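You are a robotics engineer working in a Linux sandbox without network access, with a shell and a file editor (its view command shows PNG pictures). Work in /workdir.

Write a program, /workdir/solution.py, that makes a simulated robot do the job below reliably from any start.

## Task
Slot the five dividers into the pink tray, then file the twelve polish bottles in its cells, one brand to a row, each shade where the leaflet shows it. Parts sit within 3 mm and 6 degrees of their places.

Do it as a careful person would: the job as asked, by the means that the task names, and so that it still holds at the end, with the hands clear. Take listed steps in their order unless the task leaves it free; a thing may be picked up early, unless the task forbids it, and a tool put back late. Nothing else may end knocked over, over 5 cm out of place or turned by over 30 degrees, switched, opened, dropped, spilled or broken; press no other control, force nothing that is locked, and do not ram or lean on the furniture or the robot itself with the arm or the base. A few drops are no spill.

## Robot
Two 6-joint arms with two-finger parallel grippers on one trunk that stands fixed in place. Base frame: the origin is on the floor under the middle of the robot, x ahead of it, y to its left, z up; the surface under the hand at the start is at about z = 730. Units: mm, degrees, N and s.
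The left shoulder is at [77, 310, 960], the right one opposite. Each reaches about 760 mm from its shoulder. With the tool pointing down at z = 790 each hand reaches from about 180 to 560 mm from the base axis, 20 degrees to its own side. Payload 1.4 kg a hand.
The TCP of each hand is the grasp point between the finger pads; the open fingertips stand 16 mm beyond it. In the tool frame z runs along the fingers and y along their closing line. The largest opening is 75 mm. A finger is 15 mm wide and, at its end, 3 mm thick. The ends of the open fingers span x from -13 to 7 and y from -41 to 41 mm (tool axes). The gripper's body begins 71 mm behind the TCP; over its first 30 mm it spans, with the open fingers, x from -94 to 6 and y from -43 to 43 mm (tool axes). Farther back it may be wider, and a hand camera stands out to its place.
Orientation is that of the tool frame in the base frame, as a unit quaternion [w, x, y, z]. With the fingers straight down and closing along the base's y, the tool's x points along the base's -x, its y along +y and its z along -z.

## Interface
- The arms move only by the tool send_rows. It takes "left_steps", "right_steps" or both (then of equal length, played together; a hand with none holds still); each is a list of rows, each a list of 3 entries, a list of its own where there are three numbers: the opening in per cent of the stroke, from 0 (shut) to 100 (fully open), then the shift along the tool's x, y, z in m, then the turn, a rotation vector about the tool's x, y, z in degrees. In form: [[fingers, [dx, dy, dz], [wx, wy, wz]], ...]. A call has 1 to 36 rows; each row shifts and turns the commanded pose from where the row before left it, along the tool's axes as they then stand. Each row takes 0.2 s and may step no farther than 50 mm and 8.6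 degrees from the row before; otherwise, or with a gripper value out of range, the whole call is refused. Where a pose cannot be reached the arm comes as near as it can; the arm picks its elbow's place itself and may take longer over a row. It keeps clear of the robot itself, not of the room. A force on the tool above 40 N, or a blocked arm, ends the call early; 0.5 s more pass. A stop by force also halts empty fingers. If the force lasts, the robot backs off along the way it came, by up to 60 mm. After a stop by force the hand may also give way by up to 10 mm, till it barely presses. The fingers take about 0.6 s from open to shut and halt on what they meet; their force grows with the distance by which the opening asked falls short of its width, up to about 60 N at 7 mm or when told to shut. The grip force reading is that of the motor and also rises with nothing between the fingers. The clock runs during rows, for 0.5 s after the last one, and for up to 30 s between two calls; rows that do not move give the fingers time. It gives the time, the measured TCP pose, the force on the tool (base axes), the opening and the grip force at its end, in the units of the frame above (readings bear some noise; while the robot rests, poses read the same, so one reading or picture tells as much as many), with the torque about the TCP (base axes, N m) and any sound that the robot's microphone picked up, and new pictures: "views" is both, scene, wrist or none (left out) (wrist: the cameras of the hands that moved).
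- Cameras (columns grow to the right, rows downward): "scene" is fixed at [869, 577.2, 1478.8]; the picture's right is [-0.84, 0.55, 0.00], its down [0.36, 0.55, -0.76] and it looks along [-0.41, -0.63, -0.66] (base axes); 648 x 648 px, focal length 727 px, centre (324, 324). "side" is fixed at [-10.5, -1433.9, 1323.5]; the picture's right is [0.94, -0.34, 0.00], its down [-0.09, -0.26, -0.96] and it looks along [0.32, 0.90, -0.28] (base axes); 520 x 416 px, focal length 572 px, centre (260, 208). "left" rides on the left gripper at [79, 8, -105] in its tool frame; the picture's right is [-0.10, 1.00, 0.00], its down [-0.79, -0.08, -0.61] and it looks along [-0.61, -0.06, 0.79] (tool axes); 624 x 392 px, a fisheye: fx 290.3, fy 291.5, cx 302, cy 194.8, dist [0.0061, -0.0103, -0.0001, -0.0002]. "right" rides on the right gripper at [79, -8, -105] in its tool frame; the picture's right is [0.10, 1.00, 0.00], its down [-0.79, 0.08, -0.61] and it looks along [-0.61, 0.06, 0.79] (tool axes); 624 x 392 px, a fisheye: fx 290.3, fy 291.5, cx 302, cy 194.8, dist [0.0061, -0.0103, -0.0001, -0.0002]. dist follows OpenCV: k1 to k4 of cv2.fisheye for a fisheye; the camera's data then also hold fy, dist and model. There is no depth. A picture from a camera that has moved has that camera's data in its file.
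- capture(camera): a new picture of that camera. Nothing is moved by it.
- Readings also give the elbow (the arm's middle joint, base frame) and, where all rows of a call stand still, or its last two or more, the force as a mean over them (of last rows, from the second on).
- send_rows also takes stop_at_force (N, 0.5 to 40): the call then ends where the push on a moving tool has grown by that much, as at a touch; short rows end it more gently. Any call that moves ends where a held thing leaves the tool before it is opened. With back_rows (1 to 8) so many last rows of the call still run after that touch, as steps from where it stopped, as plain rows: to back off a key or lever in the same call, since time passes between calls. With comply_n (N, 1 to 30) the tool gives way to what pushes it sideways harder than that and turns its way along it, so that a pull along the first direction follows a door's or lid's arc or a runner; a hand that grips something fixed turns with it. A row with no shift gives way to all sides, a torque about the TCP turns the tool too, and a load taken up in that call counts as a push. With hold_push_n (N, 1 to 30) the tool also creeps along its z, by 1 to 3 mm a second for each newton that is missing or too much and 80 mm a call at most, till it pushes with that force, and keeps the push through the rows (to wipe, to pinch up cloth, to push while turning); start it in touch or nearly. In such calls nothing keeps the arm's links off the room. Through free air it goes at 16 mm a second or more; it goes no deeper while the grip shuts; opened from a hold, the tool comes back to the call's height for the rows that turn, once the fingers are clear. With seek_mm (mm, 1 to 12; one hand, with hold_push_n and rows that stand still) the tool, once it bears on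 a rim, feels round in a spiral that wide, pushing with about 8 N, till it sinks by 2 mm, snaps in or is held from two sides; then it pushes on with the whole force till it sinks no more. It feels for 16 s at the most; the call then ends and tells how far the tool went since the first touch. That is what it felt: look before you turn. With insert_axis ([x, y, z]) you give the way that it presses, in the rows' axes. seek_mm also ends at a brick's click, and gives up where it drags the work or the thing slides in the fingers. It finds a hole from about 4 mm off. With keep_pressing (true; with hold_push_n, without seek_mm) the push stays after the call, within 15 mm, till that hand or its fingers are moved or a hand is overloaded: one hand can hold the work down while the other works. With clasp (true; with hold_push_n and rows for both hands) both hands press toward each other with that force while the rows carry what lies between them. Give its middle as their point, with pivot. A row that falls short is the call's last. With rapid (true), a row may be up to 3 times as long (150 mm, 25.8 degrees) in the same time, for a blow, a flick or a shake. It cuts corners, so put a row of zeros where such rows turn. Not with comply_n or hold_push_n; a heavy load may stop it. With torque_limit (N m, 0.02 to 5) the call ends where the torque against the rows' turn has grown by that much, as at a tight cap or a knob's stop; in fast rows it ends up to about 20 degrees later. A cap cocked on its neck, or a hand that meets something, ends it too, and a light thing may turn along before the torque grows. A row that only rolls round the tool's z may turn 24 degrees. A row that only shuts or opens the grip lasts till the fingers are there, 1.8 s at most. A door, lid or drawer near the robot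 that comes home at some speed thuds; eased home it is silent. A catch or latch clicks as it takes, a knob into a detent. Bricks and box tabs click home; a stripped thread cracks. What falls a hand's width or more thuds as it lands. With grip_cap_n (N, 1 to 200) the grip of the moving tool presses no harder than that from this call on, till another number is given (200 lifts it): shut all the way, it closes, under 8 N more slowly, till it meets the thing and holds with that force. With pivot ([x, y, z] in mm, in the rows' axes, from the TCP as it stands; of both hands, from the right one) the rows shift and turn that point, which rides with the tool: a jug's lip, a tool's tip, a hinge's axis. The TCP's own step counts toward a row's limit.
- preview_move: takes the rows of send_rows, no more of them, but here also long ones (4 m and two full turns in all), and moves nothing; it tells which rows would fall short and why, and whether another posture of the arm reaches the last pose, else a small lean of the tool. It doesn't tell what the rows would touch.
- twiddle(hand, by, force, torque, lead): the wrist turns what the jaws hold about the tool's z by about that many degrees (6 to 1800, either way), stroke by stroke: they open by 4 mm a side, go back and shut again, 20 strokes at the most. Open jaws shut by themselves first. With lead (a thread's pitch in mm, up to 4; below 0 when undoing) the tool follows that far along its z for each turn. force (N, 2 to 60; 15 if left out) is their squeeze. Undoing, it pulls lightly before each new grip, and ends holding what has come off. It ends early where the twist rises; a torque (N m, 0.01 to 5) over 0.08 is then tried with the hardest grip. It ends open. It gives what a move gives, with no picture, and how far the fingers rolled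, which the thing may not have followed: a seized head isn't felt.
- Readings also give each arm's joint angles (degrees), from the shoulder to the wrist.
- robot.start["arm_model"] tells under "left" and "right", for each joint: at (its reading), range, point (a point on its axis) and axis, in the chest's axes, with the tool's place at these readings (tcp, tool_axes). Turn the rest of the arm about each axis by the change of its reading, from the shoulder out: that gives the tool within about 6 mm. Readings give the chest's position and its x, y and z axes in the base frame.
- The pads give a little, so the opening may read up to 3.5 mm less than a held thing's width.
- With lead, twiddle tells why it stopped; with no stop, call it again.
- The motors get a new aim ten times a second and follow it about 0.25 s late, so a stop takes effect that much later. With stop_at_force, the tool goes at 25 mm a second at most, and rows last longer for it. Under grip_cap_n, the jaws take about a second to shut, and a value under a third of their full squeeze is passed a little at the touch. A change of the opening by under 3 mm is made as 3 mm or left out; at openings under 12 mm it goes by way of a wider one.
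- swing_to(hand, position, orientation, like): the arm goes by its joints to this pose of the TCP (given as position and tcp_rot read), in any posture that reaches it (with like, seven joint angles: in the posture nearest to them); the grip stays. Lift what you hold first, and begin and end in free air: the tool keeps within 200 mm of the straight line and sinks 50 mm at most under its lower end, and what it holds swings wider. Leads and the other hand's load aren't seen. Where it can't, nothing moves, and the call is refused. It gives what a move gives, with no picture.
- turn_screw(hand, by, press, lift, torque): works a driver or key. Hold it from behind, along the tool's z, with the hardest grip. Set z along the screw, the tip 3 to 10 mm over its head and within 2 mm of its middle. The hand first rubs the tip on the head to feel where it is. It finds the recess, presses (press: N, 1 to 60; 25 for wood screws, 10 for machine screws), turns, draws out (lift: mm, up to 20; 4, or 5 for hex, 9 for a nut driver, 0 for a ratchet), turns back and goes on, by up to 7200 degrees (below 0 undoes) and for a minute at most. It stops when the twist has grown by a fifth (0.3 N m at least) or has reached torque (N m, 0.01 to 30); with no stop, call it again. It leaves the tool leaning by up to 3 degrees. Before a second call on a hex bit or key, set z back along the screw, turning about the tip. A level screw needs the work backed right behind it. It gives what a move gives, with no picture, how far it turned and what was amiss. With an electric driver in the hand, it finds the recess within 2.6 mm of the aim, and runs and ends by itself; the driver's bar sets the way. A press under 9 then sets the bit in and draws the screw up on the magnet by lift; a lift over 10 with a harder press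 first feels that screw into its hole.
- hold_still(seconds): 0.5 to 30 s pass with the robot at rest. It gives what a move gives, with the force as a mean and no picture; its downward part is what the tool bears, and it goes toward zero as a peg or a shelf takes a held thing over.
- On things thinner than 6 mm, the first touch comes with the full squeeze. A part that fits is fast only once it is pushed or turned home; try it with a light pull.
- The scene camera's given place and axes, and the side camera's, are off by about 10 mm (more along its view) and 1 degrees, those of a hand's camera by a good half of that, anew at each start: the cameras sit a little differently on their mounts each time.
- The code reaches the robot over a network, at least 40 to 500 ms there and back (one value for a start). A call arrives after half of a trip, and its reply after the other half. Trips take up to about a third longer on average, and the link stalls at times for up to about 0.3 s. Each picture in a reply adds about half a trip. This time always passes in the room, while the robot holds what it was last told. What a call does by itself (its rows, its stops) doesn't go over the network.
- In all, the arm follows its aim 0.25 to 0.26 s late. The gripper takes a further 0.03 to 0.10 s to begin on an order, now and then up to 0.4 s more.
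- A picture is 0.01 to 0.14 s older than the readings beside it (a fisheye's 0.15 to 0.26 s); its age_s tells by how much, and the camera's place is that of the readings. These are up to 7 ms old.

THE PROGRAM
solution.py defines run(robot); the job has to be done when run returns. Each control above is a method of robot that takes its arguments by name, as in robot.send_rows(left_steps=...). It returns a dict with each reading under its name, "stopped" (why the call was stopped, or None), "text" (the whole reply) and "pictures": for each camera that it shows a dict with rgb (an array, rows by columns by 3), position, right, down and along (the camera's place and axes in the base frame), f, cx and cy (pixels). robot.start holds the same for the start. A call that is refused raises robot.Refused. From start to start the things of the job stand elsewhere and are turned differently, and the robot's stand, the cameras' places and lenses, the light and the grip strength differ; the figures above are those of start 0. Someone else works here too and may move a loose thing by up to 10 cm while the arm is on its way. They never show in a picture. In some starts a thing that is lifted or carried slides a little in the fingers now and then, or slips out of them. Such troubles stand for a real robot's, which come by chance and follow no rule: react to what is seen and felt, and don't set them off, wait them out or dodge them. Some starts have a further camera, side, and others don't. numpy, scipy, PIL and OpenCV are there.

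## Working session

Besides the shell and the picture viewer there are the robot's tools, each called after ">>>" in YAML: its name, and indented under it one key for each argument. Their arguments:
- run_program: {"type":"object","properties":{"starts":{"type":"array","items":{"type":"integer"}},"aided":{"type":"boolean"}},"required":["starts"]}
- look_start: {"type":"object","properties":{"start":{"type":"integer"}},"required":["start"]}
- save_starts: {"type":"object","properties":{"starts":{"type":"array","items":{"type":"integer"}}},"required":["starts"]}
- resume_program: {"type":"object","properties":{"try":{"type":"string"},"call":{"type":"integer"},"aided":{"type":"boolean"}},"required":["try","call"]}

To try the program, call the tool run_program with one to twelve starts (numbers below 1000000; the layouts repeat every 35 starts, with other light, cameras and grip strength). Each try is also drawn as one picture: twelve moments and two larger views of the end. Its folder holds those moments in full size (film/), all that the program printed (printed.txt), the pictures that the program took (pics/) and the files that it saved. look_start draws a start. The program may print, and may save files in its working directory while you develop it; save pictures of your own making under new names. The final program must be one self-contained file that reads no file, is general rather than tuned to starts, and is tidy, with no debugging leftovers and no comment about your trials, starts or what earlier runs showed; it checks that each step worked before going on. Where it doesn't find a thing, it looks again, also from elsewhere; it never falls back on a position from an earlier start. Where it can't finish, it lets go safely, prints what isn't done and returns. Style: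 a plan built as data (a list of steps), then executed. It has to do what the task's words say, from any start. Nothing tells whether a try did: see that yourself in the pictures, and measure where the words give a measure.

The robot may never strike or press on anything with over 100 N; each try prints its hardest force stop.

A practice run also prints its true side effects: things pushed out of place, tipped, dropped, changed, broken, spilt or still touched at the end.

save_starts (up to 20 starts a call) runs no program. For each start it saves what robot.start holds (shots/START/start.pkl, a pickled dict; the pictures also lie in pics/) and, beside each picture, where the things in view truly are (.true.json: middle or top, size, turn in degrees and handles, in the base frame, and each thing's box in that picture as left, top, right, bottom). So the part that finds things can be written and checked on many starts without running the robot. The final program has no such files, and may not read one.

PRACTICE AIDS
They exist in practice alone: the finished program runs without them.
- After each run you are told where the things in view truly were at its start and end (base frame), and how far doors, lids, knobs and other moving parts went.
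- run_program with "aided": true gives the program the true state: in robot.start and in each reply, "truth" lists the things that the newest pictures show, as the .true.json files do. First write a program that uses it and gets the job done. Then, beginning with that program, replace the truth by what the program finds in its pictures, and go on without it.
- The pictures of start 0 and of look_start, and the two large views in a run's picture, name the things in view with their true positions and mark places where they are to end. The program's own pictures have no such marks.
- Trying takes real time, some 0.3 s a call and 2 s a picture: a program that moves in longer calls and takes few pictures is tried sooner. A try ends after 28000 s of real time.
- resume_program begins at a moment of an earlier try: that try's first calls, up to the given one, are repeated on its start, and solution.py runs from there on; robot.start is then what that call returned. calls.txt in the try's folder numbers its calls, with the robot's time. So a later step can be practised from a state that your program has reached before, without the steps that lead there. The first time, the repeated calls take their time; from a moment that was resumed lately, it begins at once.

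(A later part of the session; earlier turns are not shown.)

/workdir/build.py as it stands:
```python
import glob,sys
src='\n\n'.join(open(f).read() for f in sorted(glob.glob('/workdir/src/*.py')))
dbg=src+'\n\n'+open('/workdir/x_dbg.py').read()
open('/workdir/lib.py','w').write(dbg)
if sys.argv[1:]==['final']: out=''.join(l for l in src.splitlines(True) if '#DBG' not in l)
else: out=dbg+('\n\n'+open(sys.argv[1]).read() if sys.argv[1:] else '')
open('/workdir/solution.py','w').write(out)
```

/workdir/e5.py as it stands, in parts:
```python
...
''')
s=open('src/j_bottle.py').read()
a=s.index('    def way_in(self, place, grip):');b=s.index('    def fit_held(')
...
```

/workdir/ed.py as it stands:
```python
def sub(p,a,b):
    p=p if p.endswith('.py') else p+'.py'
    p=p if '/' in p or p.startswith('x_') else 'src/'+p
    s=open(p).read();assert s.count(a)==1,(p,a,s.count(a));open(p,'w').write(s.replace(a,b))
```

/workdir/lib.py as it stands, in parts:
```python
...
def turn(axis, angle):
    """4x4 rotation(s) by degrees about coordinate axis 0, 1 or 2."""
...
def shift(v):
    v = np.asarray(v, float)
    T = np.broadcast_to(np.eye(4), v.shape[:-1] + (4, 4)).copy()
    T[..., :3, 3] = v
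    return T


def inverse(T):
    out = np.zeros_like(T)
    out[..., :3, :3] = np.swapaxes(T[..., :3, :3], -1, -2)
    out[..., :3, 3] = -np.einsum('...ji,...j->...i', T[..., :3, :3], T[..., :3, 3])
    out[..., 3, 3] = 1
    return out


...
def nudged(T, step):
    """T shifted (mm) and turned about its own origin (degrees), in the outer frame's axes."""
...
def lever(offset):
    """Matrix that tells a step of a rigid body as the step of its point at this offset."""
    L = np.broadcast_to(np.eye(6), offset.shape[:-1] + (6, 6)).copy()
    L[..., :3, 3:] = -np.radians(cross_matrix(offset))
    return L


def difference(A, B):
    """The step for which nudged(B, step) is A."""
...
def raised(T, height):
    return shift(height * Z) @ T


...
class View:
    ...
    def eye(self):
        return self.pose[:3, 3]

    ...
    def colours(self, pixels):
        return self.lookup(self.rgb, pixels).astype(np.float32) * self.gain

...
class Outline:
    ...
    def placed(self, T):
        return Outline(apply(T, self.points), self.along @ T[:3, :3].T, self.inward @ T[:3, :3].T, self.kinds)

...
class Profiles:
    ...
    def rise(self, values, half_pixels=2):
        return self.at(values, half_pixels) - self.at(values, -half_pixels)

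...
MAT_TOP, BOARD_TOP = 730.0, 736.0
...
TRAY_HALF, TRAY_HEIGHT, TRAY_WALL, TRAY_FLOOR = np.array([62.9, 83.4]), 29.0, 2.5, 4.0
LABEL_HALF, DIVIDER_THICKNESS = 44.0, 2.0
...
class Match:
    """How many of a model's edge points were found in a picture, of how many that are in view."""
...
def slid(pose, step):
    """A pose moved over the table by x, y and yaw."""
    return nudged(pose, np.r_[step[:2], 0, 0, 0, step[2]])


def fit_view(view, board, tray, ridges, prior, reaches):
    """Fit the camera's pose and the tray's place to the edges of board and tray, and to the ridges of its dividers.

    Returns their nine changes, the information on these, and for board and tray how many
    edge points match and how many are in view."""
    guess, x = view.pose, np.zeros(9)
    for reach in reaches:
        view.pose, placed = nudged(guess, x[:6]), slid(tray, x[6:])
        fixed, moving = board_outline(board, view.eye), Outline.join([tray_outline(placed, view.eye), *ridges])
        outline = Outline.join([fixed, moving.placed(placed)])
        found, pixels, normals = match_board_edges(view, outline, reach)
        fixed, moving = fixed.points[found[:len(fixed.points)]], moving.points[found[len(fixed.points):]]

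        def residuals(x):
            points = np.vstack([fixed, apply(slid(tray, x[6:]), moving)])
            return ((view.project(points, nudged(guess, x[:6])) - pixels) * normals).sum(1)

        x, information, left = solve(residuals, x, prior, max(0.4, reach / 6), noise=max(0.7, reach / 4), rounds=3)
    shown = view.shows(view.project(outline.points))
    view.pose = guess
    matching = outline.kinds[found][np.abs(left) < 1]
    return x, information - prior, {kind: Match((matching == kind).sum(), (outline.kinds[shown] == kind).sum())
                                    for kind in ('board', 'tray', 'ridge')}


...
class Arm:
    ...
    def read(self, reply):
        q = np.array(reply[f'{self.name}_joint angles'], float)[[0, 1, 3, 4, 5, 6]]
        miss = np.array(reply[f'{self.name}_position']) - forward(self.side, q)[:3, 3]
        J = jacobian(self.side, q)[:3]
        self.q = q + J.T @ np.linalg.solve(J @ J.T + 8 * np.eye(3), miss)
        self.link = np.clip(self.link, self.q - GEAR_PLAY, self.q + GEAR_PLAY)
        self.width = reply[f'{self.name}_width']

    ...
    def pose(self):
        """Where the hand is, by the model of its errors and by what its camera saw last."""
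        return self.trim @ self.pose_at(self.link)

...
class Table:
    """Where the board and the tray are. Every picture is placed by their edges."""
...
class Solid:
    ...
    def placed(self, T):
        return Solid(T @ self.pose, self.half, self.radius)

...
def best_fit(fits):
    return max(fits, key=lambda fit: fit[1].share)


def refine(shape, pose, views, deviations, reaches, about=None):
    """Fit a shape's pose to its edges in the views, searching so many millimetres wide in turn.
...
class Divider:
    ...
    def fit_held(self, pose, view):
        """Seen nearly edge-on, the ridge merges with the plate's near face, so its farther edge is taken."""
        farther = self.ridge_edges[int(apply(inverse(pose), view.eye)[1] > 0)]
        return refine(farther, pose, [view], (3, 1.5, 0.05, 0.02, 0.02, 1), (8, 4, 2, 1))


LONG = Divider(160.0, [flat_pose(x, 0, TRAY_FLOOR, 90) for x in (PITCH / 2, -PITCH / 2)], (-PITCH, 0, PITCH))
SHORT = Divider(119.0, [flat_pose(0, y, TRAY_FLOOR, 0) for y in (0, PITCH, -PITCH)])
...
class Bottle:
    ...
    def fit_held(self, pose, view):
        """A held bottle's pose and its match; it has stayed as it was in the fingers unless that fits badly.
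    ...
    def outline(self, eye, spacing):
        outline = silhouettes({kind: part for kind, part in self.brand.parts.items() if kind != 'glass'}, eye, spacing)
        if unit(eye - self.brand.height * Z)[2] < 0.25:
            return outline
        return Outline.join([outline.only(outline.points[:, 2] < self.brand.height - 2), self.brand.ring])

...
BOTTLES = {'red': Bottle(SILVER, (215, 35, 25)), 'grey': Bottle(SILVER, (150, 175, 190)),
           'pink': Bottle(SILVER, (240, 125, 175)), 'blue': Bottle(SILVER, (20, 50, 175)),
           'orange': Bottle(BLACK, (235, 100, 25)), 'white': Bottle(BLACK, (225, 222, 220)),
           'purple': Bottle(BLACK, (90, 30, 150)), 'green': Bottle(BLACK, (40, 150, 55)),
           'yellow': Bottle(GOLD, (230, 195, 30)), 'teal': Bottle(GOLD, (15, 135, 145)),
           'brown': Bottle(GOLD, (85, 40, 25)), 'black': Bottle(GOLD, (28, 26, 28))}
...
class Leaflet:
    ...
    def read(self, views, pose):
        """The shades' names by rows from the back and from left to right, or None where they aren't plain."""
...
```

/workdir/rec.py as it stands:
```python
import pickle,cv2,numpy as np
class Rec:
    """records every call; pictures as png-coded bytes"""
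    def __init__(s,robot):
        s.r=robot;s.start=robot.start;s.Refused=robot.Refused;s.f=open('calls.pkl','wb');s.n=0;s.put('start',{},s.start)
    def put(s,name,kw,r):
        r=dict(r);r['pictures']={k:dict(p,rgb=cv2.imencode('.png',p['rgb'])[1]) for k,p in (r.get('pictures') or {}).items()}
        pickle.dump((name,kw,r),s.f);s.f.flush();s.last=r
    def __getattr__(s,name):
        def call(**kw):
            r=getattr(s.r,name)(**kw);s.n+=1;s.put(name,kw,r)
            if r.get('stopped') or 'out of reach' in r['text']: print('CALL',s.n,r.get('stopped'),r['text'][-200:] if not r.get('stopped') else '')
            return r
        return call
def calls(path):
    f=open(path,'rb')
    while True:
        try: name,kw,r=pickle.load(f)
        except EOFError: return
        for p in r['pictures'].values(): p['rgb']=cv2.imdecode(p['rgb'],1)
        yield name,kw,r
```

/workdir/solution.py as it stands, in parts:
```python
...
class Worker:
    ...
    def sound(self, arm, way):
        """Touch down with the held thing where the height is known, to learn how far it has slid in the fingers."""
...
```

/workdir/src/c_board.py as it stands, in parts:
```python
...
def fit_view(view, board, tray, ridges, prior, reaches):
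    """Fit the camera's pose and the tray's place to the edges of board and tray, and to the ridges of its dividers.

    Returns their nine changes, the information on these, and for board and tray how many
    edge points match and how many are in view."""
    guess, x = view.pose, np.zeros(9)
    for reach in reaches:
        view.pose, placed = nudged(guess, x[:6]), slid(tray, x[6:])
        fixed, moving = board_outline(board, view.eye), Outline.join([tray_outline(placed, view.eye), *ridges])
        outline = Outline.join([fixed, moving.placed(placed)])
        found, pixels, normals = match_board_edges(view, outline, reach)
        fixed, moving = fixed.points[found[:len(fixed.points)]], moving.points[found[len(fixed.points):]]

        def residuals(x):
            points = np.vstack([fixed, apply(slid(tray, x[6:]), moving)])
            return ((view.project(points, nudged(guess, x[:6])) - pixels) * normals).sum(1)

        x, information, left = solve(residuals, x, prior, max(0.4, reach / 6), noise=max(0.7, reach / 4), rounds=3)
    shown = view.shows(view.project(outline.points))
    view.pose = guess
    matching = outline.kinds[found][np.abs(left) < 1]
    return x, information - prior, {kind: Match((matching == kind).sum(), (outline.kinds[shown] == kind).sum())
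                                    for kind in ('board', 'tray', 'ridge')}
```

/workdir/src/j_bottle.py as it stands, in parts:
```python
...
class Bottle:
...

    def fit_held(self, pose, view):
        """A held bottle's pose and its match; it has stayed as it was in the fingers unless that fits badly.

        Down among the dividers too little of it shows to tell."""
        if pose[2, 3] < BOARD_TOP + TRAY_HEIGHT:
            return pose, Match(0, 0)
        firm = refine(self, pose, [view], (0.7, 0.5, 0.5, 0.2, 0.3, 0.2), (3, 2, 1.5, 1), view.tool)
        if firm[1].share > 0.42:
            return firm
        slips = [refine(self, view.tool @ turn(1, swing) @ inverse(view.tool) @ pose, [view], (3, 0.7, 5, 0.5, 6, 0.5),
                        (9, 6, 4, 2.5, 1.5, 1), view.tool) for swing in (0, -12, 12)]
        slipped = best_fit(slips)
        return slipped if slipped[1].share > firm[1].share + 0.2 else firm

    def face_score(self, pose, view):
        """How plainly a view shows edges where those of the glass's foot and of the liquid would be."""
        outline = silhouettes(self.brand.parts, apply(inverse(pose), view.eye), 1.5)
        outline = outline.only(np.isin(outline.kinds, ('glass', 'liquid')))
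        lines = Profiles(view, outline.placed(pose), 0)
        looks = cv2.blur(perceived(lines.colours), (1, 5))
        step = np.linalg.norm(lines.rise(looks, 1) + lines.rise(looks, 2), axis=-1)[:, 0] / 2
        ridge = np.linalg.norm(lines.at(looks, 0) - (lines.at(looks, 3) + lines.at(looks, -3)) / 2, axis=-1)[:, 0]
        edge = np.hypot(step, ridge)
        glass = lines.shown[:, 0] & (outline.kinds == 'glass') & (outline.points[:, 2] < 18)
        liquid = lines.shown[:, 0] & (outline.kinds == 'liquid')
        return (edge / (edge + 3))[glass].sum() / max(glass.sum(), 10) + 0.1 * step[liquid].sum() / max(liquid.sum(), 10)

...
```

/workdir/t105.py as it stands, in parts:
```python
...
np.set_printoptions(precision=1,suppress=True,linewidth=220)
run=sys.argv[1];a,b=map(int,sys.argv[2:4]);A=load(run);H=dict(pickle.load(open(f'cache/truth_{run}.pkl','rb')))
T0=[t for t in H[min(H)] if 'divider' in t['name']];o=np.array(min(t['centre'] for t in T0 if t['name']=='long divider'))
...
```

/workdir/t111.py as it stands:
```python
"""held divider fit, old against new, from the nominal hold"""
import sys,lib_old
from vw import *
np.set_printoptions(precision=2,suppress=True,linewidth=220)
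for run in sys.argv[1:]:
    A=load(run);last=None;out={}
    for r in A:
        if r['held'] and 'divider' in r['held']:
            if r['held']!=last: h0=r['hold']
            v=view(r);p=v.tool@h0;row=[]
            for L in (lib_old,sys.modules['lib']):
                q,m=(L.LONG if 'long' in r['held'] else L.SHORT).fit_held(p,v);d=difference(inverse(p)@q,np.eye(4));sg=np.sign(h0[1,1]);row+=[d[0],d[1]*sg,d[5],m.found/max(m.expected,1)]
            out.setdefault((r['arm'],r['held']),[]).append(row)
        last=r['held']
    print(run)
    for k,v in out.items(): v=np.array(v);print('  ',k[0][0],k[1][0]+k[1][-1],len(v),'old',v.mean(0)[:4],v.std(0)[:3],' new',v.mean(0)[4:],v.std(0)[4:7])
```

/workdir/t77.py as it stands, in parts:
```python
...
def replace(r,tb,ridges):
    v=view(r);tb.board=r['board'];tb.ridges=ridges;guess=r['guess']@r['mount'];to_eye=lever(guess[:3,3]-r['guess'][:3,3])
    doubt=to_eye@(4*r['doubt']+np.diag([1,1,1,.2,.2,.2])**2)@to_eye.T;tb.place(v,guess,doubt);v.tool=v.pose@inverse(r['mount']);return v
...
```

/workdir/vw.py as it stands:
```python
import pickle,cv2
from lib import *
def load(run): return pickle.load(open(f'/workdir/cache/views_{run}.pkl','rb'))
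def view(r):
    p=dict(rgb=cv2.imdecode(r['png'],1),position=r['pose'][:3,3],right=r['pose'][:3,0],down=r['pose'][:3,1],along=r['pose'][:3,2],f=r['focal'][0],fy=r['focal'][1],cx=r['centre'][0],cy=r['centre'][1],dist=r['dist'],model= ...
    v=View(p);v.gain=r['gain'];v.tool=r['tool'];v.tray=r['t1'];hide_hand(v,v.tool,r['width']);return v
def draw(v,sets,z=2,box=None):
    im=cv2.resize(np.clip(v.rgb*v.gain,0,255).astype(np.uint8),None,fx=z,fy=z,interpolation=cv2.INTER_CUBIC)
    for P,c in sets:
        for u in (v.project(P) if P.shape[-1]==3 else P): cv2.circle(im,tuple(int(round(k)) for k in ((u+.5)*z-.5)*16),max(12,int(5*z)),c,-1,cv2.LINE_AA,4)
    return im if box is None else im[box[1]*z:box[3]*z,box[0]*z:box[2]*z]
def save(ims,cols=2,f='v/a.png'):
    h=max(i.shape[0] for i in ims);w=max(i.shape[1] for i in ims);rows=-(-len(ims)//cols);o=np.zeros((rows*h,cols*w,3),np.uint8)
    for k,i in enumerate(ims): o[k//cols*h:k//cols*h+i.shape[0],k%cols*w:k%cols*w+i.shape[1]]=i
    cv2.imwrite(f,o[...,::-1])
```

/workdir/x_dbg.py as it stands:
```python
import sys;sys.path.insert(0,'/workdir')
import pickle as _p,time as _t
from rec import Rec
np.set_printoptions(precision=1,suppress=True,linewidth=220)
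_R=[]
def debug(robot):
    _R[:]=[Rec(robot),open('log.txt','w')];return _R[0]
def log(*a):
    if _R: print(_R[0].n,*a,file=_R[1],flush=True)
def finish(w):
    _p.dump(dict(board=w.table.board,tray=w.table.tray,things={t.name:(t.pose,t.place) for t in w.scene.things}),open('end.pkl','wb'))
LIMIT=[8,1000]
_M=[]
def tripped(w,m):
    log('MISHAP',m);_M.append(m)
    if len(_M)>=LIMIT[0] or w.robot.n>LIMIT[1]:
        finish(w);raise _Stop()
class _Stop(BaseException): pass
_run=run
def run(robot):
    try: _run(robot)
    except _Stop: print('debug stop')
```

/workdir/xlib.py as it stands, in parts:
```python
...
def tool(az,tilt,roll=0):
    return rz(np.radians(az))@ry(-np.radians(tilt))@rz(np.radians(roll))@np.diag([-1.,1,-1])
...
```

View /workdir/v/a.png

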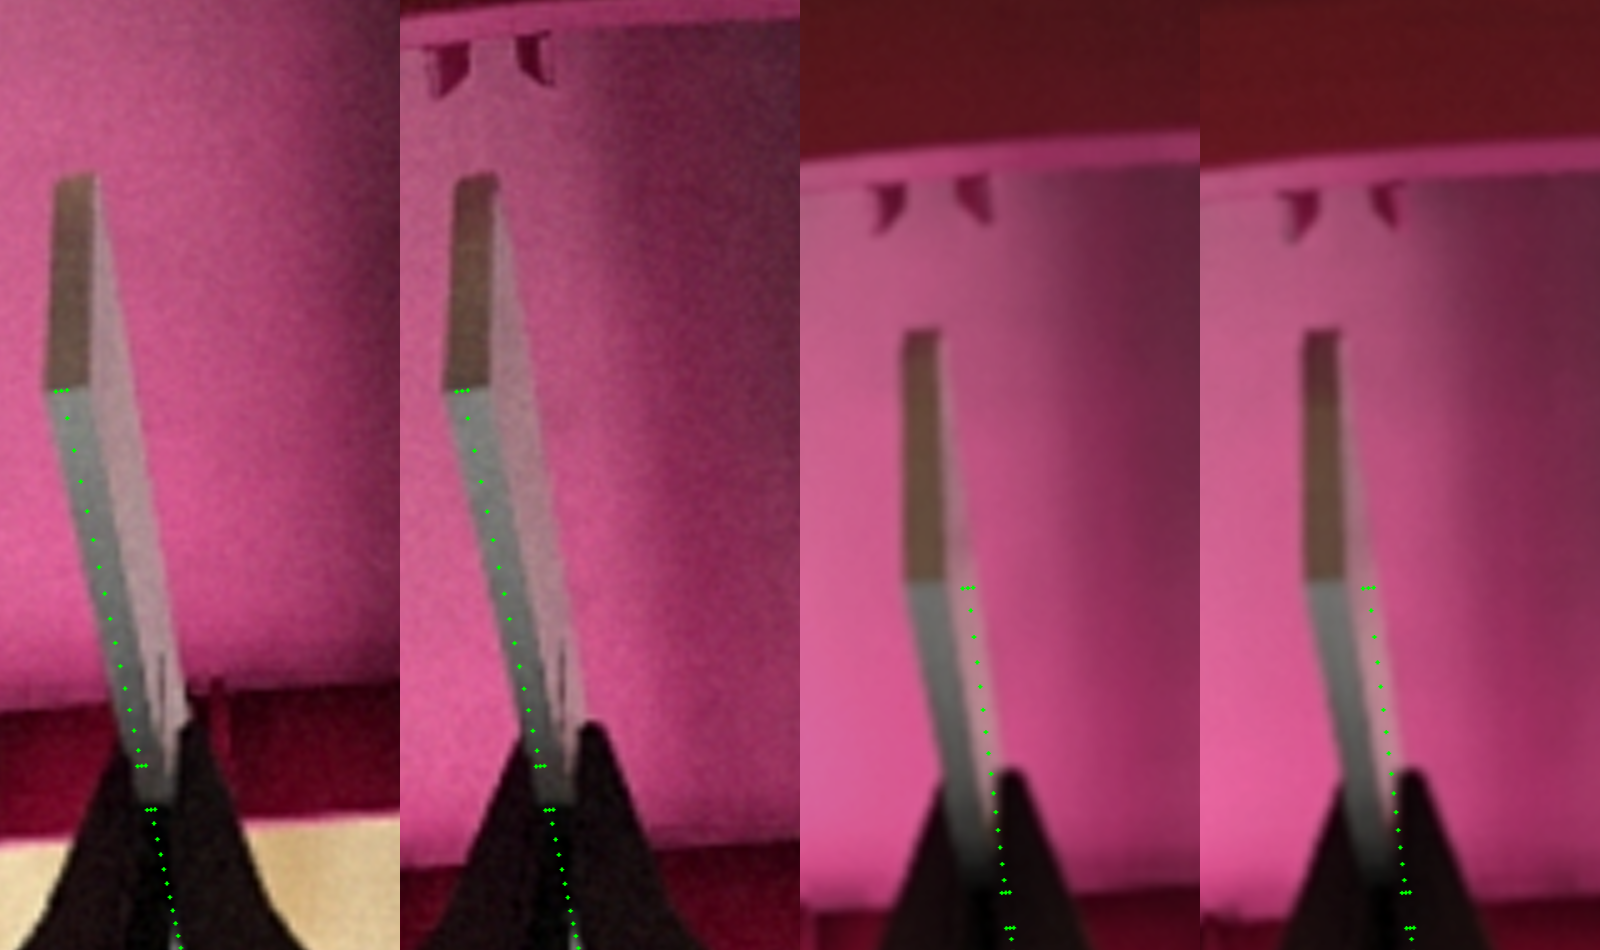

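```bash
cd /workdir && export OMP_NUM_THREADS=1 OPENBLAS_NUM_THREADS=1; cat > e13.py <<'E'
from ed import sub
sub('i_divider','''        score = np.where((self.outline.kinds == 'ridge')[:, None], ridge, lines.rise(lines.colours.min(-1)))
''','''        pale = lines.colours.min(-1) + 0.5 * (lines.colours[..., 1] - lines.colours[..., 0])
        score = np.where((self.outline.kinds == 'ridge')[:, None], ridge, lines.rise(pale))
''')
sub('i_divider','side * DIVIDER_THICKNESS / 2 * Y','side * (DIVIDER_THICKNESS / 2 + 0.2) * Y')
E
python3 e13.py; python3 build.py; python3 t111.py 028_start374 028_start378 028_start381 027_start0 026_start1 026_start19 026_start5| cut -c1-10,60-
```

```text
028_start3
   l l1 11new [ 0.14 -0.06  0.07  0.99] [0.06 0.17 0.12]
   l l2 3 ew [ 0.01 -0.24  0.28  1.  ] [0.02 0.04 0.03]
   l s1 24new [ 0.3  -0.49  0.37  0.95] [0.13 0.04 0.04]
   l s2 5 ew [-0.05 -0.41  0.23  0.97] [0.02 0.02 0.03]
   l s3 3 ew [-0.21 -0.37  0.2   0.9 ] [0.01 0.02 0.02]
028_start3
   r l1 2 ew [ 0.14 -0.13 -0.    1.  ] [0.09 0.01 0.02]
   r l2 8 ew [0.36 0.21 0.1  0.91] [0.24 0.04 0.02]
   r s1 3 ew [0.36 0.03 0.11 1.  ] [0.03 0.04 0.05]
   r s2 2 0.65 0.09 0.09 1.  ] [0.03 0.05 0.04]
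   r s3 2 0.28 0.09 0.15 0.97] [0.   0.03 0.04]
028_start3
   l l1 96new [-0.08 -0.28  0.04  0.82] [1.82 0.29 0.15]
027_start0
   l l1 8 ew [0.85 0.   0.06 1.07] [0.12 0.07 0.05]
   l l2 2 ew [ 0.18 -0.08  0.21  1.  ] [0.   0.07 0.06]
   r s1 2 ew [-0.96  0.22  0.01  0.92] [0.01 0.04 0.03]
   l s2 4  0.87 -0.19  0.02  0.95] [0.01 0.01 0.02]
   r s3 3 ew [-0.43  0.19 -0.14  0.98] [0.02 0.08 0.08]
026_start1
   l l1 2 ew [0.42 0.07 0.01 1.  ] [0.   0.02 0.02]
   l l2 3 ew [-0.24  0.03  0.08  1.  ] [0.02 0.03 0.02]
   r s1 3 ew [-0.41  0.27 -0.03  0.91] [0.01 0.03 0.03]
   l s2 2 ew [ 0.3  -0.16  0.02  0.97] [0.01 0.02 0.01]
   r s3 4 ew [-0.08  0.3  -0.07  0.93] [0.   0.05 0.05]
026_start1
   l l1 3 ew [ 0.02  0.24 -0.05  1.07] [0.05 0.11 0.08]
   l l2 2 ew [-0.06 -0.27 -0.    0.94] [0.06 0.01 0.  ]
   l s1 4 ew [-1.15 -0.29  0.03  1.  ] [0.04 0.07 0.09]
   l s2 2  0.7  -0.16  0.06  1.  ] [0.01 0.03 0.01]
   l s3 3 ew [-0.38 -0.08 -0.03  1.  ] [0.01 0.04 0.05]
026_start5
   r l1 2 ew [-0.14  0.26 -0.09  1.  ] [0.01 0.02 0.01]
   r l2 2  0.16  0.09 -0.18  1.  ] [0.02 0.02 0.02]
   r s1 2 ew [-0.07  0.31 -0.01  1.  ] [0.01 0.03 0.04]
   r s2 3 0.05 0.38 0.03 1.04] [0.01 0.   0.01]
   r s3 2 ew [-0.35  0.31 -0.02  0.97] [0.   0.05 0.06]
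```

```bash
cd /workdir && export OMP_NUM_THREADS=1 OPENBLAS_NUM_THREADS=1; cat > t113.py <<'E'
"""convergence of the view fit: extra passes from the stored result"""
import sys,lib
from vw import *
np.set_printoptions(precision=2,suppress=True,linewidth=220)
src=open('lib.py').read();a=src.index('def fit_view');b=src.index('\n\n\n',a);code=src[a:b]
def variant(soft,rounds):
    g=dict(vars(lib));exec(code.replace('max(0.4, reach / 6)',soft).replace('rounds=3','rounds=%d'%rounds),g);return g['fit_view']
V={'now':(fit_view,lambda w:np.r_[np.geomspace(w,2,7),2]),
   'a':(variant('max(0.4, reach / 4)',3),lambda w:np.r_[np.geomspace(w,2,7),2]),
   'b':(variant('max(0.4, reach / 3 - 0.3)',3),lambda w:np.r_[np.geomspace(w,5,4),3.9,3.5,2.7,2]),
   'c':(variant('max(0.4, reach / 2 - 0.6) if reach<4 else reach/5',3),lambda w:np.r_[np.geomspace(w,5,4),3.9,3.9,3,2]),}
for run in sys.argv[1:]:
    A=[r for r in load(run) if r['held']];R={k:[] for k in V};H=dict(pickle.load(open(f'cache/truth_{run}.pkl','rb')))
    for r in A[::max(1,len(A)//40)]:
        v=view(r);guess=r['guess']@r['mount'];to_eye=lever(guess[:3,3]-r['guess'][:3,3]);doubt=to_eye@(4*r['doubt']+np.diag([1,1,1,.2,.2,.2])**2)@to_eye.T
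        sp=np.sqrt(np.diag(doubt));w=np.clip(4*sp[:3].max()+15*sp[3:].max(),16,40)
        names=[(f'{s} divider {k+1}',sh,sl) for s,sh in (('long',LONG),('short',SHORT)) for k,sl in enumerate(sh.slots)]
        rid=[sh.ridge.band.placed(sl) for n,sh,sl in names if n!=r['held'] and r['things'][n] is not None and np.linalg.norm((r['t1']@sl-r['things'][n])[:3,3])<8]
        for k,(f,s) in V.items():
            v.pose=guess;x,_,m=f(v,r['board'],r['t0'],rid,block_diag(np.linalg.inv(doubt),Table.TRAY_DOUBT),s(w))
            P=inverse(slid(r['t0'],x[6:]))@nudged(guess,x[:6])@inverse(r['mount'])@r['hold']
            R[k].append([*P[:3,3],m['tray'].found+m['ridge'].found+m['board'].found])
    R={k:np.array(v) for k,v in R.items()};best=np.max([v[:,3] for v in R.values()],0)
    print(run,*['| %s lost %.1f far %d max %.1f'%(k,(best-v[:,3]).mean(),(np.linalg.norm(v[:,:3]-R['c'][:,:3],axis=1)>.5).sum(),np.linalg.norm(v[:,:3]-R['c'][:,:3],axis=1).max()) for k,v in R.items()])
E
time python3 t113.py 028_start374 028_start365 028_start372 028_start378 027_start0 027_start29
```

```text
028_start374 | now lost 1.8 far 3 max 0.8 | a lost 0.7 far 2 max 0.6 | b lost 4.9 far 0 max 0.1 | c lost 4.4 far 0 max 0.0
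028_start365 | now lost 2.5 far 0 max 0.4 | a lost 1.1 far 0 max 0.2 | b lost 1.5 far 0 max 0.2 | c lost 0.6 far 0 max 0.0
028_start372 | now lost 1.5 far 2 max 0.7 | a lost 0.6 far 1 max 0.6 | b lost 1.7 far 0 max 0.1 | c lost 1.5 far 0 max 0.0
028_start378 | now lost 1.2 far 3 max 1.7 | a lost 1.0 far 2 max 1.7 | b lost 4.3 far 0 max 0.2 | c lost 3.8 far 0 max 0.0
027_start0 | now lost 1.8 far 0 max 0.4 | a lost 1.1 far 0 max 0.2 | b lost 0.9 far 0 max 0.1 | c lost 0.9 far 0 max 0.0
027_start29 | now lost 2.5 far 2 max 2.9 | a lost 1.1 far 2 max 5.5 | b lost 1.8 far 0 max 0.2 | c lost 1.3 far 0 max 0.0
real	2m3.593s
user	2m3.388s
sys	0m0.152s
```

```bash
cd /workdir && export OMP_NUM_THREADS=1 OPENBLAS_NUM_THREADS=1; python3 - <<'E'
s=open('t113.py').read()
s=s.replace("m['board'].found])","m['board'].found]);M[k]=[(m[q].found,m[q].expected) for q in m],x\n        if np.linalg.norm(np.subtract(R['now'][-1],R['c'][-1])[:3])>.7:\n            print(r['n'],r['held'],r['by'][1:3])\n            for k in V: print('   ',k,np.array(R[k][-1]),np.ravel(M[k][0]),M[k][1])")
s=s.replace("for run in","M={}\nfor run in")
open('t113b.py','w').write(s)
E
python3 t113b.py 028_start378 027_start29
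```

```text
185 grey ['look', 'watch']
    now [ 40.7   18.36   4.22 314.  ] [ 50 161  70 154 194 253] [ 1.55 -0.16 -0.62 -0.15  0.09 -0.31  0.13  0.16 -0.23]
    a [ 40.76  19.84   4.44 309.  ] [ 50 161  76 154 183 253] [ 1.28  0.65 -0.71 -0.27  0.02 -0.51 -0.64 -0.49 -0.54]
    b [ 40.76  20.05   4.45 301.  ] [ 51 161  76 154 174 253] [ 1.18  0.75 -0.73 -0.29 -0.01 -0.53 -0.76 -0.6  -0.57]
    c [ 40.76  20.05   4.46 303.  ] [ 51 161  77 154 175 253] [ 1.14  0.75 -0.73 -0.29 -0.02 -0.52 -0.79 -0.6  -0.58]
307 purple ['look', 'watch']
    now [  1.4  -21.26   4.97 332.  ] [ 70 129  46 147 216 253] [ 0.42  0.58  0.04 -0.11 -0.09 -0.02 -0.85  0.71 -0.11]
    a [  1.4  -21.25   4.97 332.  ] [ 70 129  46 147 216 253] [ 0.44  0.65  0.04 -0.12 -0.09 -0.02 -0.83  0.77 -0.1 ]
    b [ -0.28 -21.21   5.15 263.  ] [ 63 130  42 148 158 253] [-2.86  0.74 -0.36 -0.07 -0.35  0.14 -2.13  1.28  0.01]
    c [ -0.26 -21.22   5.14 265.  ] [ 63 129  44 148 158 253] [-2.77  0.92 -0.36 -0.08 -0.35  0.11 -2.06  1.39 -0.01]
310 purple ['look', 'watch']
    now [  0.47 -21.23   4.63 329.  ] [ 69 129  45 148 215 253] [-0.49  0.66 -0.25 -0.04 -0.04 -0.08 -0.58  0.4  -0.05]
    a [  0.5  -21.23   4.62 330.  ] [ 69 129  45 148 216 253] [-0.46  0.89 -0.26 -0.05 -0.04 -0.11 -0.58  0.56 -0.07]
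    b [ -1.26 -21.18   4.78 260.  ] [ 63 131  39 149 158 253] [-3.28  0.54 -0.61 -0.   -0.27  0.09 -1.36  0.7   0.08]
    c [ -1.24 -21.18   4.78 260.  ] [ 62 131  40 149 158 253] [-3.32  0.71 -0.61 -0.01 -0.27  0.07 -1.41  0.83  0.05]
028_start378 | now lost 1.2 far 3 max 1.7 | a lost 1.0 far 2 max 1.7 | b lost 4.3 far 0 max 0.2 | c lost 3.8 far 0 max 0.0
275 yellow ['look', 'watch']
    now [ -59.96 -177.4    12.59   46.  ] [  8 194  38 191   0 154] [ 0.84 -0.9   0.09 -0.13  0.04  0.1   1.51  1.01 -0.35]
    a [ -57.41 -178.06   12.73   45.  ] [  7 193  38 191   0 153] [ 2.53 -0.77  0.31 -0.18  0.17  0.17  3.48  0.77 -1.32]
    b [ -62.79 -177.24   12.54   45.  ] [  8 195  37 190   0 154] [-0.39 -1.33  0.06 -0.13 -0.14  0.05  0.02  1.55  0.7 ]
    c [ -62.8  -177.07   12.52   44.  ] [  7 194  37 190   0 153] [-0.43 -1.26  0.01 -0.12 -0.14  0.03  0.    1.46  0.71]
532 brown ['look', 'watch']
    now [-39.46 -20.05  55.66 305.  ] [ 80 129  37 146 188 252] [-0.83  0.57 -0.34  0.15 -0.13  0.37 -1.96  1.4  -0.17]
    a [-39.95 -20.03  55.72 307.  ] [ 82 129  39 146 186 252] [-1.64  1.57 -0.47  0.11 -0.22  0.29 -2.14  2.08 -0.27]
    b [-40.57 -20.01  55.73 302.  ] [ 82 129  46 147 174 252] [-2.02  2.01 -0.57  0.09 -0.26  0.25 -1.81  2.31 -0.35]
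    c [-40.66 -20.    55.72 298.  ] [ 81 129  46 147 171 253] [-1.99  2.   -0.56  0.09 -0.26  0.25 -1.71  2.31 -0.33]
027_start29 | now lost 2.5 far 2 max 2.9 | a lost 1.1 far 2 max 5.5 | b lost 1.8 far 0 max 0.2 | c lost 1.3 far 0 max 0.0
```

```bash
cd /workdir && export OMP_NUM_THREADS=1 OPENBLAS_NUM_THREADS=1; sed -i 's/x, information, left = solve(residuals, x, prior, max(0.4, reach \/ 6)/x, information, left = solve(residuals, x, prior, max(0.4, reach \/ 4)/' src/c_board.py; python3 build.py; cat > t114.py <<'E'
"""recovery of a held bottle's slide from one picture"""
import sys
from vw import *
np.set_printoptions(precision=1,suppress=True,linewidth=220)
cases=[(0,0),(3,0),(6,0),(6,3),(10,0),(3,8),(3,-8)];E={c:[] for c in cases}
for run in sys.argv[1:]:
    A=[r for r in load(run) if r['held'] in BOTTLES and (r['tool']@r['hold'])[2,3]>780];last=None
    for r in A:
        if r['held']==last: continue
        last=r['held'];v=view(r);sh=BOTTLES[last];p0,m0=sh.fit_held(v.tool@r['hold'],v)
        for s,a in cases:
            p,m=sh.fit_held(raised(v.tool@turn(1,a)@inverse(v.tool)@p0,s),v)
            e=p[:3,3]-p0[:3,3];E[s,a].append([np.linalg.norm(e[:2]),abs(e[2]),np.linalg.norm(difference(p,p0)[3:]),m.share,m0.share])
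for c,e in E.items():
    e=np.array(e);print(c,'n',len(e),'bad xy>2:',(e[:,0]>2).sum(),'z>2.5:',(e[:,1]>2.5).sum(),'rot>3:',(e[:,2]>3).sum(),'median',np.median(e,0),'share of bad',np.round(e[e[:,1]>2.5,3],2)[:8]*100,np.round(e[e[:,1]>2.5,4],2)[:8]*100)
E
time python3 t114.py 028_start374 028_start365 028_start372 028_start378
```

```text
(0, 0) n 52 bad xy>2: 1 z>2.5: 0 rot>3: 0 median [0.1 0.1 0.1 0.6 0.6] share of bad [] []
(3, 0) n 52 bad xy>2: 2 z>2.5: 1 rot>3: 3 median [1.5 1.7 0.1 0.6 0.6] share of bad [38.] [48.]
(6, 0) n 52 bad xy>2: 21 z>2.5: 10 rot>3: 15 median [1.7 1.1 1.1 0.6 0.6] share of bad [43. 62. 64. 64. 32. 55. 25. 61.] [52. 52. 62. 63. 53. 53. 48. 42.]
(6, 3) n 52 bad xy>2: 22 z>2.5: 7 rot>3: 14 median [1.6 1.1 1.1 0.6 0.6] share of bad [63. 42. 59. 51. 29. 47. 52.] [52. 63. 42. 56. 37. 65. 42.]
(10, 0) n 52 bad xy>2: 30 z>2.5: 23 rot>3: 21 median [2.6 2.4 1.3 0.5 0.6] share of bad [40. 40. 39. 27. 61. 15. 17. 48.] [49. 47. 52. 67. 52. 51. 61. 61.]
(3, 8) n 52 bad xy>2: 44 z>2.5: 34 rot>3: 44 median [9.5 2.9 8.  0.5 0.6] share of bad [45. 39. 57. 47. 51. 39. 49. 34.] [52. 52. 68. 67. 52. 51. 61. 45.]
(3, -8) n 52 bad xy>2: 16 z>2.5: 2 rot>3: 8 median [1.3 1.  0.9 0.6 0.6] share of bad [63. 63.] [52. 63.]
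real	0m16.590s
user	0m16.475s
sys	0m0.096s
```

```bash
cd /workdir && export OMP_NUM_THREADS=1 OPENBLAS_NUM_THREADS=1; cat > t115.py <<'E'
"""candidates for a held bottle's slide; cached for offline choice"""
import sys
from vw import *
cases=[(0,0),(3,0),(6,0),(6,3),(10,0),(3,8),(3,-8),(0,20)];out=[]
def cands(sh,pose,v):
    t=v.tool;about=t@turn(1,np.degrees(np.arctan2(-t[2,0],-t[2,2])))
    C=[refine(sh,pose,[v],(0.7,0.5,0.5,0.2,0.3,0.2),(3,2,1.5,1),t)]
    for s in (2,8):
        for a in (-16,-8,0,8,16):
            C.append(refine(sh,about@shift(s*Z)@turn(1,a)@inverse(about)@pose,[v],(0.4,0.5,3,0.2,3,0.2),(5,3,2,1.5,1),about@shift(s*Z)))
    return C
for run in sys.argv[2:]:
    A=[r for r in load(run) if r['held'] in BOTTLES and (r['tool']@r['hold'])[2,3]>780];last=None
    for r in A:
        if r['held']==last: continue
        last=r['held'];v=view(r);sh=BOTTLES[last];p0,m0=refine(sh,v.tool@r['hold'],[v],(0.7,0.5,0.5,0.2,0.3,0.2),(3,2,1.5,1),v.tool)
        for s,a in cases:
            g=raised(v.tool@turn(1,a)@inverse(v.tool)@p0,s)
            out.append((run,r['n'],last,(s,a),p0,g,v.tool,[(p,m.found,m.expected) for p,m in cands(sh,g,v)]))
pickle.dump(out,open(sys.argv[1],'wb'))
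E
time (python3 t115.py cache/sl1.pkl 028_start374 028_start365 027_start0 & python3 t115.py cache/sl2.pkl 028_start372 028_start378 027_start29; wait)
cat > t116.py <<'E'
from vw import *
np.set_printoptions(precision=1,suppress=True,linewidth=220)
D=pickle.load(open('cache/sl1.pkl','rb'))+pickle.load(open('cache/sl2.pkl','rb'))
for base,per in ((0.2,0),(0.1,0),(0.06,0.003),(0.04,0.005),(0.03,0.003),(0.0,0.008)):
    E={}
    for run,n,name,c,p0,g,t,C in D:
        sc=[f/(e+10)-(k>0)*(base+per*np.linalg.norm(difference(inverse(t)@p@inverse(g)@t,np.eye(4)))) for k,(p,f,e) in enumerate(C)]
        p=C[int(np.argmax(sc))][0];e=p[:3,3]-p0[:3,3];E.setdefault(c,[]).append([np.linalg.norm(e[:2])>2.5,abs(e[2])>3,np.linalg.norm(difference(p,p0)[3:])>3.5])
    print(base,per,len(E[0,0]),*['%s:%s'%(c,np.sum(e,0)) for c,e in E.items()])
E
python3 t116.py
```

```text
0.2 0 79 (0, 0):[1 0 0] (3, 0):[8 0 6] (6, 0):[24  4 19] (6, 3):[32 12 14] (10, 0):[19  3 14] (3, 8):[57 33 56] (3, -8):[20  2 15] (0, 20):[38  9 28]
0.1 0 79 (0, 0):[3 0 2] (3, 0):[13  0 10] (6, 0):[24  3 19] (6, 3):[26  3 14] (10, 0):[19  2 14] (3, 8):[36 12 30] (3, -8):[20  2 15] (0, 20):[35  5 24]
0.06 0.003 79 (0, 0):[6 0 3] (3, 0):[16  0 11] (6, 0):[23  3 18] (6, 3):[27  3 13] (10, 0):[17  2 12] (3, 8):[29 10 25] (3, -8):[18  1 12] (0, 20):[35  5 24]
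0.04 0.005 79 (0, 0):[7 0 3] (3, 0):[16  0 11] (6, 0):[23  3 18] (6, 3):[27  3 13] (10, 0):[16  2 11] (3, 8):[28  7 24] (3, -8):[17  1 11] (0, 20):[40  7 29]
0.03 0.003 79 (0, 0):[12  0  7] (3, 0):[17  0 12] (6, 0):[23  3 18] (6, 3):[27  3 13] (10, 0):[17  2 12] (3, 8):[26  6 21] (3, -8):[18  1 12] (0, 20):[34  4 23]
0.0 0.008 79 (0, 0):[13  0  6] (3, 0):[17  0 11] (6, 0):[22  3 16] (6, 3):[27  1 11] (10, 0):[16  2 11] (3, 8):[33  8 29] (3, -8):[16  0 10] (0, 20):[40  7 30]
real	0m45.154s
user	1m29.014s
sys	0m0.325s
```

```bash
cd /workdir && export OMP_NUM_THREADS=1 OPENBLAS_NUM_THREADS=1; cat > t117.py <<'E'
from vw import *
np.set_printoptions(precision=1,suppress=True,linewidth=220)
D=pickle.load(open('cache/sl1.pkl','rb'))+pickle.load(open('cache/sl2.pkl','rb'))
for run,n,name,c,p0,g,t,C in D:
    if c==(6,0):
        k=1+int(np.argmax([f/(e+10) for p,f,e in C[1:]]));p,f,e=C[k];d=difference(inverse(t)@p@inverse(p0)@t,np.eye(4))
        if np.linalg.norm((p-p0)[:2,3])>2.5:
            o=[x for x in D if x[:2]==(run,n) and x[3]==(0,0)][0][7][0]
            print(run[4:],n,name,'cap in tool',(inverse(t)@p0)[:3,2],'err',(p-p0)[:3,3],'rot %.1f'%d[4],'share %.2f firm %.2f true %.2f'%(f/(e+10),C[0][1]/(C[0][2]+10),o[1]/(o[2]+10)),e)
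E
python3 t117.py
```

```text
start374 247 grey cap in tool [-0.6  0.  -0.8] err [-1.2  4.3  0.8] rot 3.8 share 0.70 firm 0.14 true 0.45 84
start374 349 red cap in tool [-0.7  0.  -0.7] err [-7.3 -1.7  0.1] rot 6.7 share 0.55 firm 0.10 true 0.50 84
start374 528 yellow cap in tool [-0.7  0.  -0.8] err [-4.5 -0.1 -0.2] rot 4.7 share 0.71 firm 0.22 true 0.61 63
start365 165 grey cap in tool [-0.3  0.  -0.9] err [-3.3  0.1  0.6] rot 2.8 share 0.50 firm 0.22 true 0.48 88
start365 249 white cap in tool [-0.6 -0.  -0.8] err [-3.1 -7.4  1.4] rot 6.5 share 0.71 firm 0.34 true 0.67 85
start365 285 black cap in tool [-0.3 -0.  -0.9] err [ 3.4 -0.1  0.7] rot -3.5 share 0.51 firm 0.26 true 0.51 59
start365 311 brown cap in tool [-0.5 -0.  -0.9] err [-3.6 -0.1  1.2] rot 3.5 share 0.54 firm 0.32 true 0.47 64
start365 457 purple cap in tool [-0.3 -0.  -0.9] err [-0.4  7.   2.5] rot 5.6 share 0.55 firm 0.23 true 0.52 84
start365 505 black cap in tool [-0.3  0.  -0.9] err [3.1 0.3 0.5] rot -3.1 share 0.51 firm 0.25 true 0.46 59
start0 274 red cap in tool [-0.8 -0.  -0.6] err [ 0.2 -7.  -0.3] rot 6.2 share 0.51 firm 0.12 true 0.46 86
start0 332 purple cap in tool [-0.6  0.  -0.8] err [-2.2  3.9  0.6] rot 3.7 share 0.70 firm 0.29 true 0.65 83
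start0 347 orange cap in tool [-0.3 -0.  -0.9] err [-3.6 10.4  4.2] rot 8.9 share 0.60 firm 0.20 true 0.58 86
start0 403 teal cap in tool [-0.3  0.  -0.9] err [ 2.8  0.5 -0.4] rot -3.0 share 0.49 firm 0.19 true 0.49 60
start372 183 grey cap in tool [-0.3  0.  -0.9] err [-1.5  7.8  1.6] rot 6.8 share 0.55 firm 0.18 true 0.42 85
start372 244 red cap in tool [-0.7  0.  -0.7] err [-4.1 -0.9  1.9] rot 3.7 share 0.49 firm 0.19 true 0.40 82
start372 338 white cap in tool [-0.6  0.  -0.8] err [-1.7 -5.   1.1] rot 4.4 share 0.76 firm 0.33 true 0.69 80
start372 422 teal cap in tool [-0.2  0.  -1. ] err [-5.8 -0.1  2. ] rot 5.7 share 0.45 firm 0.13 true 0.37 59
start378 183 grey cap in tool [-0.8 -0.  -0.6] err [-1.6  8.2 -0. ] rot 7.3 share 0.53 firm 0.10 true 0.47 86
start378 289 white cap in tool [-0.3 -0.  -0.9] err [-9.  -1.9  3.8] rot 7.5 share 0.61 firm 0.28 true 0.57 83
start378 353 yellow cap in tool [-0.7 -0.  -0.7] err [-4.7 -3.3  0.4] rot 6.0 share 0.65 firm 0.12 true 0.60 59
start29 350 grey cap in tool [-0.5 -0.  -0.9] err [-0.9  2.9  0.5] rot 2.5 share 0.60 firm 0.20 true 0.56 86
start29 455 purple cap in tool [-0.5  0.  -0.9] err [-12.8   3.9   4. ] rot 10.8 share 0.67 firm 0.34 true 0.62 81
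start29 513 black cap in tool [-0.6 -0.  -0.8] err [ 3.9 -0.2 -0.4] rot -3.9 share 0.60 firm 0.39 true 0.54 67
start29 623 red cap in tool [-0.3 -0.  -0.9] err [-4.3  0.9  1.1] rot 3.8 share 0.59 firm 0.16 true 0.52 84
```

```bash
cd /workdir && export OMP_NUM_THREADS=1 OPENBLAS_NUM_THREADS=1; cat > e14.py <<'E'
s=open('src/j_bottle.py').read()
a=s.index('    def fit_held');b=s.index('    def face_score')
s=s[:a]+'''    def fit_held(self, pose, view):
        """A held bottle's pose and its match: it has stayed as it was, has slid down or has swung, the first that fits well.

        Down among the dividers too little of it shows to tell."""
        if pose[2, 3] < BOARD_TOP + TRAY_HEIGHT:
            return pose, Match(0, 0)
        downward = view.tool @ turn(1, np.degrees(np.arctan2(-view.tool[2, 0], -view.tool[2, 2])))

        def fitted(slide, swing, deviations, reaches):
            about = downward @ shift(slide * Z)
            return refine(self, about @ turn(1, swing) @ inverse(downward) @ pose, [view], deviations, reaches, about)

        best = fitted(0, 0, (0.6, 0.5, 0.6, 0.2, 0.3, 0.2), (3, 2, 1.5, 1))
        for swings, deviations, gain in (([0], (0.4, 0.5, 3, 0.2, 0.3, 0.2), 0.08), (range(-24, 25, 8), (1.5, 0.5, 3, 0.2, 3, 0.2), 0.17)):
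            if best[1].share < 0.5:
                loosened = best_fit(fitted(slide, swing, deviations, (5, 3, 2, 1.5, 1)) for slide in (2, 8) for swing in swings)
                best = loosened if loosened[1].share > best[1].share + gain else best
        return best

'''+s[b:]
open('src/j_bottle.py','w').write(s)
E
python3 e14.py; python3 build.py; sed -i 's/p0,m0=sh.fit_held(v.tool@r\[.hold.\],v)/p0,m0=refine(sh,v.tool@r["hold"],[v],(0.7,0.5,0.5,0.2,0.3,0.2),(3,2,1.5,1),v.tool)/; s/(3,8),(3,-8)\]/(3,8),(3,-8),(0,20)]/' t114.py; time python3 t114.py 028_start374 028_start365 028_start372 028_start378 | cut -c1-110
```

```text
(0, 0) n 52 bad xy>2: 2 z>2.5: 0 rot>3: 1 median [0.2 0.1 0.1 0.6 0.6] share of bad [] []
(3, 0) n 52 bad xy>2: 2 z>2.5: 0 rot>3: 1 median [1.2 1.3 0.1 0.6 0.6] share of bad [] []
(6, 0) n 52 bad xy>2: 1 z>2.5: 0 rot>3: 1 median [0.2 0.2 0.1 0.6 0.6] share of bad [] []
(6, 3) n 52 bad xy>2: 51 z>2.5: 0 rot>3: 19 median [3.6 1.  3.  0.6 0.6] share of bad [] []
(10, 0) n 52 bad xy>2: 1 z>2.5: 0 rot>3: 1 median [0.2 0.2 0.1 0.6 0.6] share of bad [] []
(3, 8) n 52 bad xy>2: 41 z>2.5: 22 rot>3: 40 median [9.6 2.2 7.9 0.5 0.6] share of bad [55. 51. 38. 35. 58. 51
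(3, -8) n 52 bad xy>2: 28 z>2.5: 9 rot>3: 24 median [2.4 0.9 2.4 0.6 0.6] share of bad [53. 51. 51. 46. 51. 50
(0, 20) n 52 bad xy>2: 19 z>2.5: 3 rot>3: 11 median [1.3 0.5 1.  0.6 0.6] share of bad [31. 62. 34.] [53. 57. 
real	0m45.369s
user	0m45.263s
sys	0m0.091s
```

```bash
cd /workdir && python3 build.py && python3 -m pyflakes solution.py 2>&1 | head
```

```text
python3.13: No module named pyflakes
```

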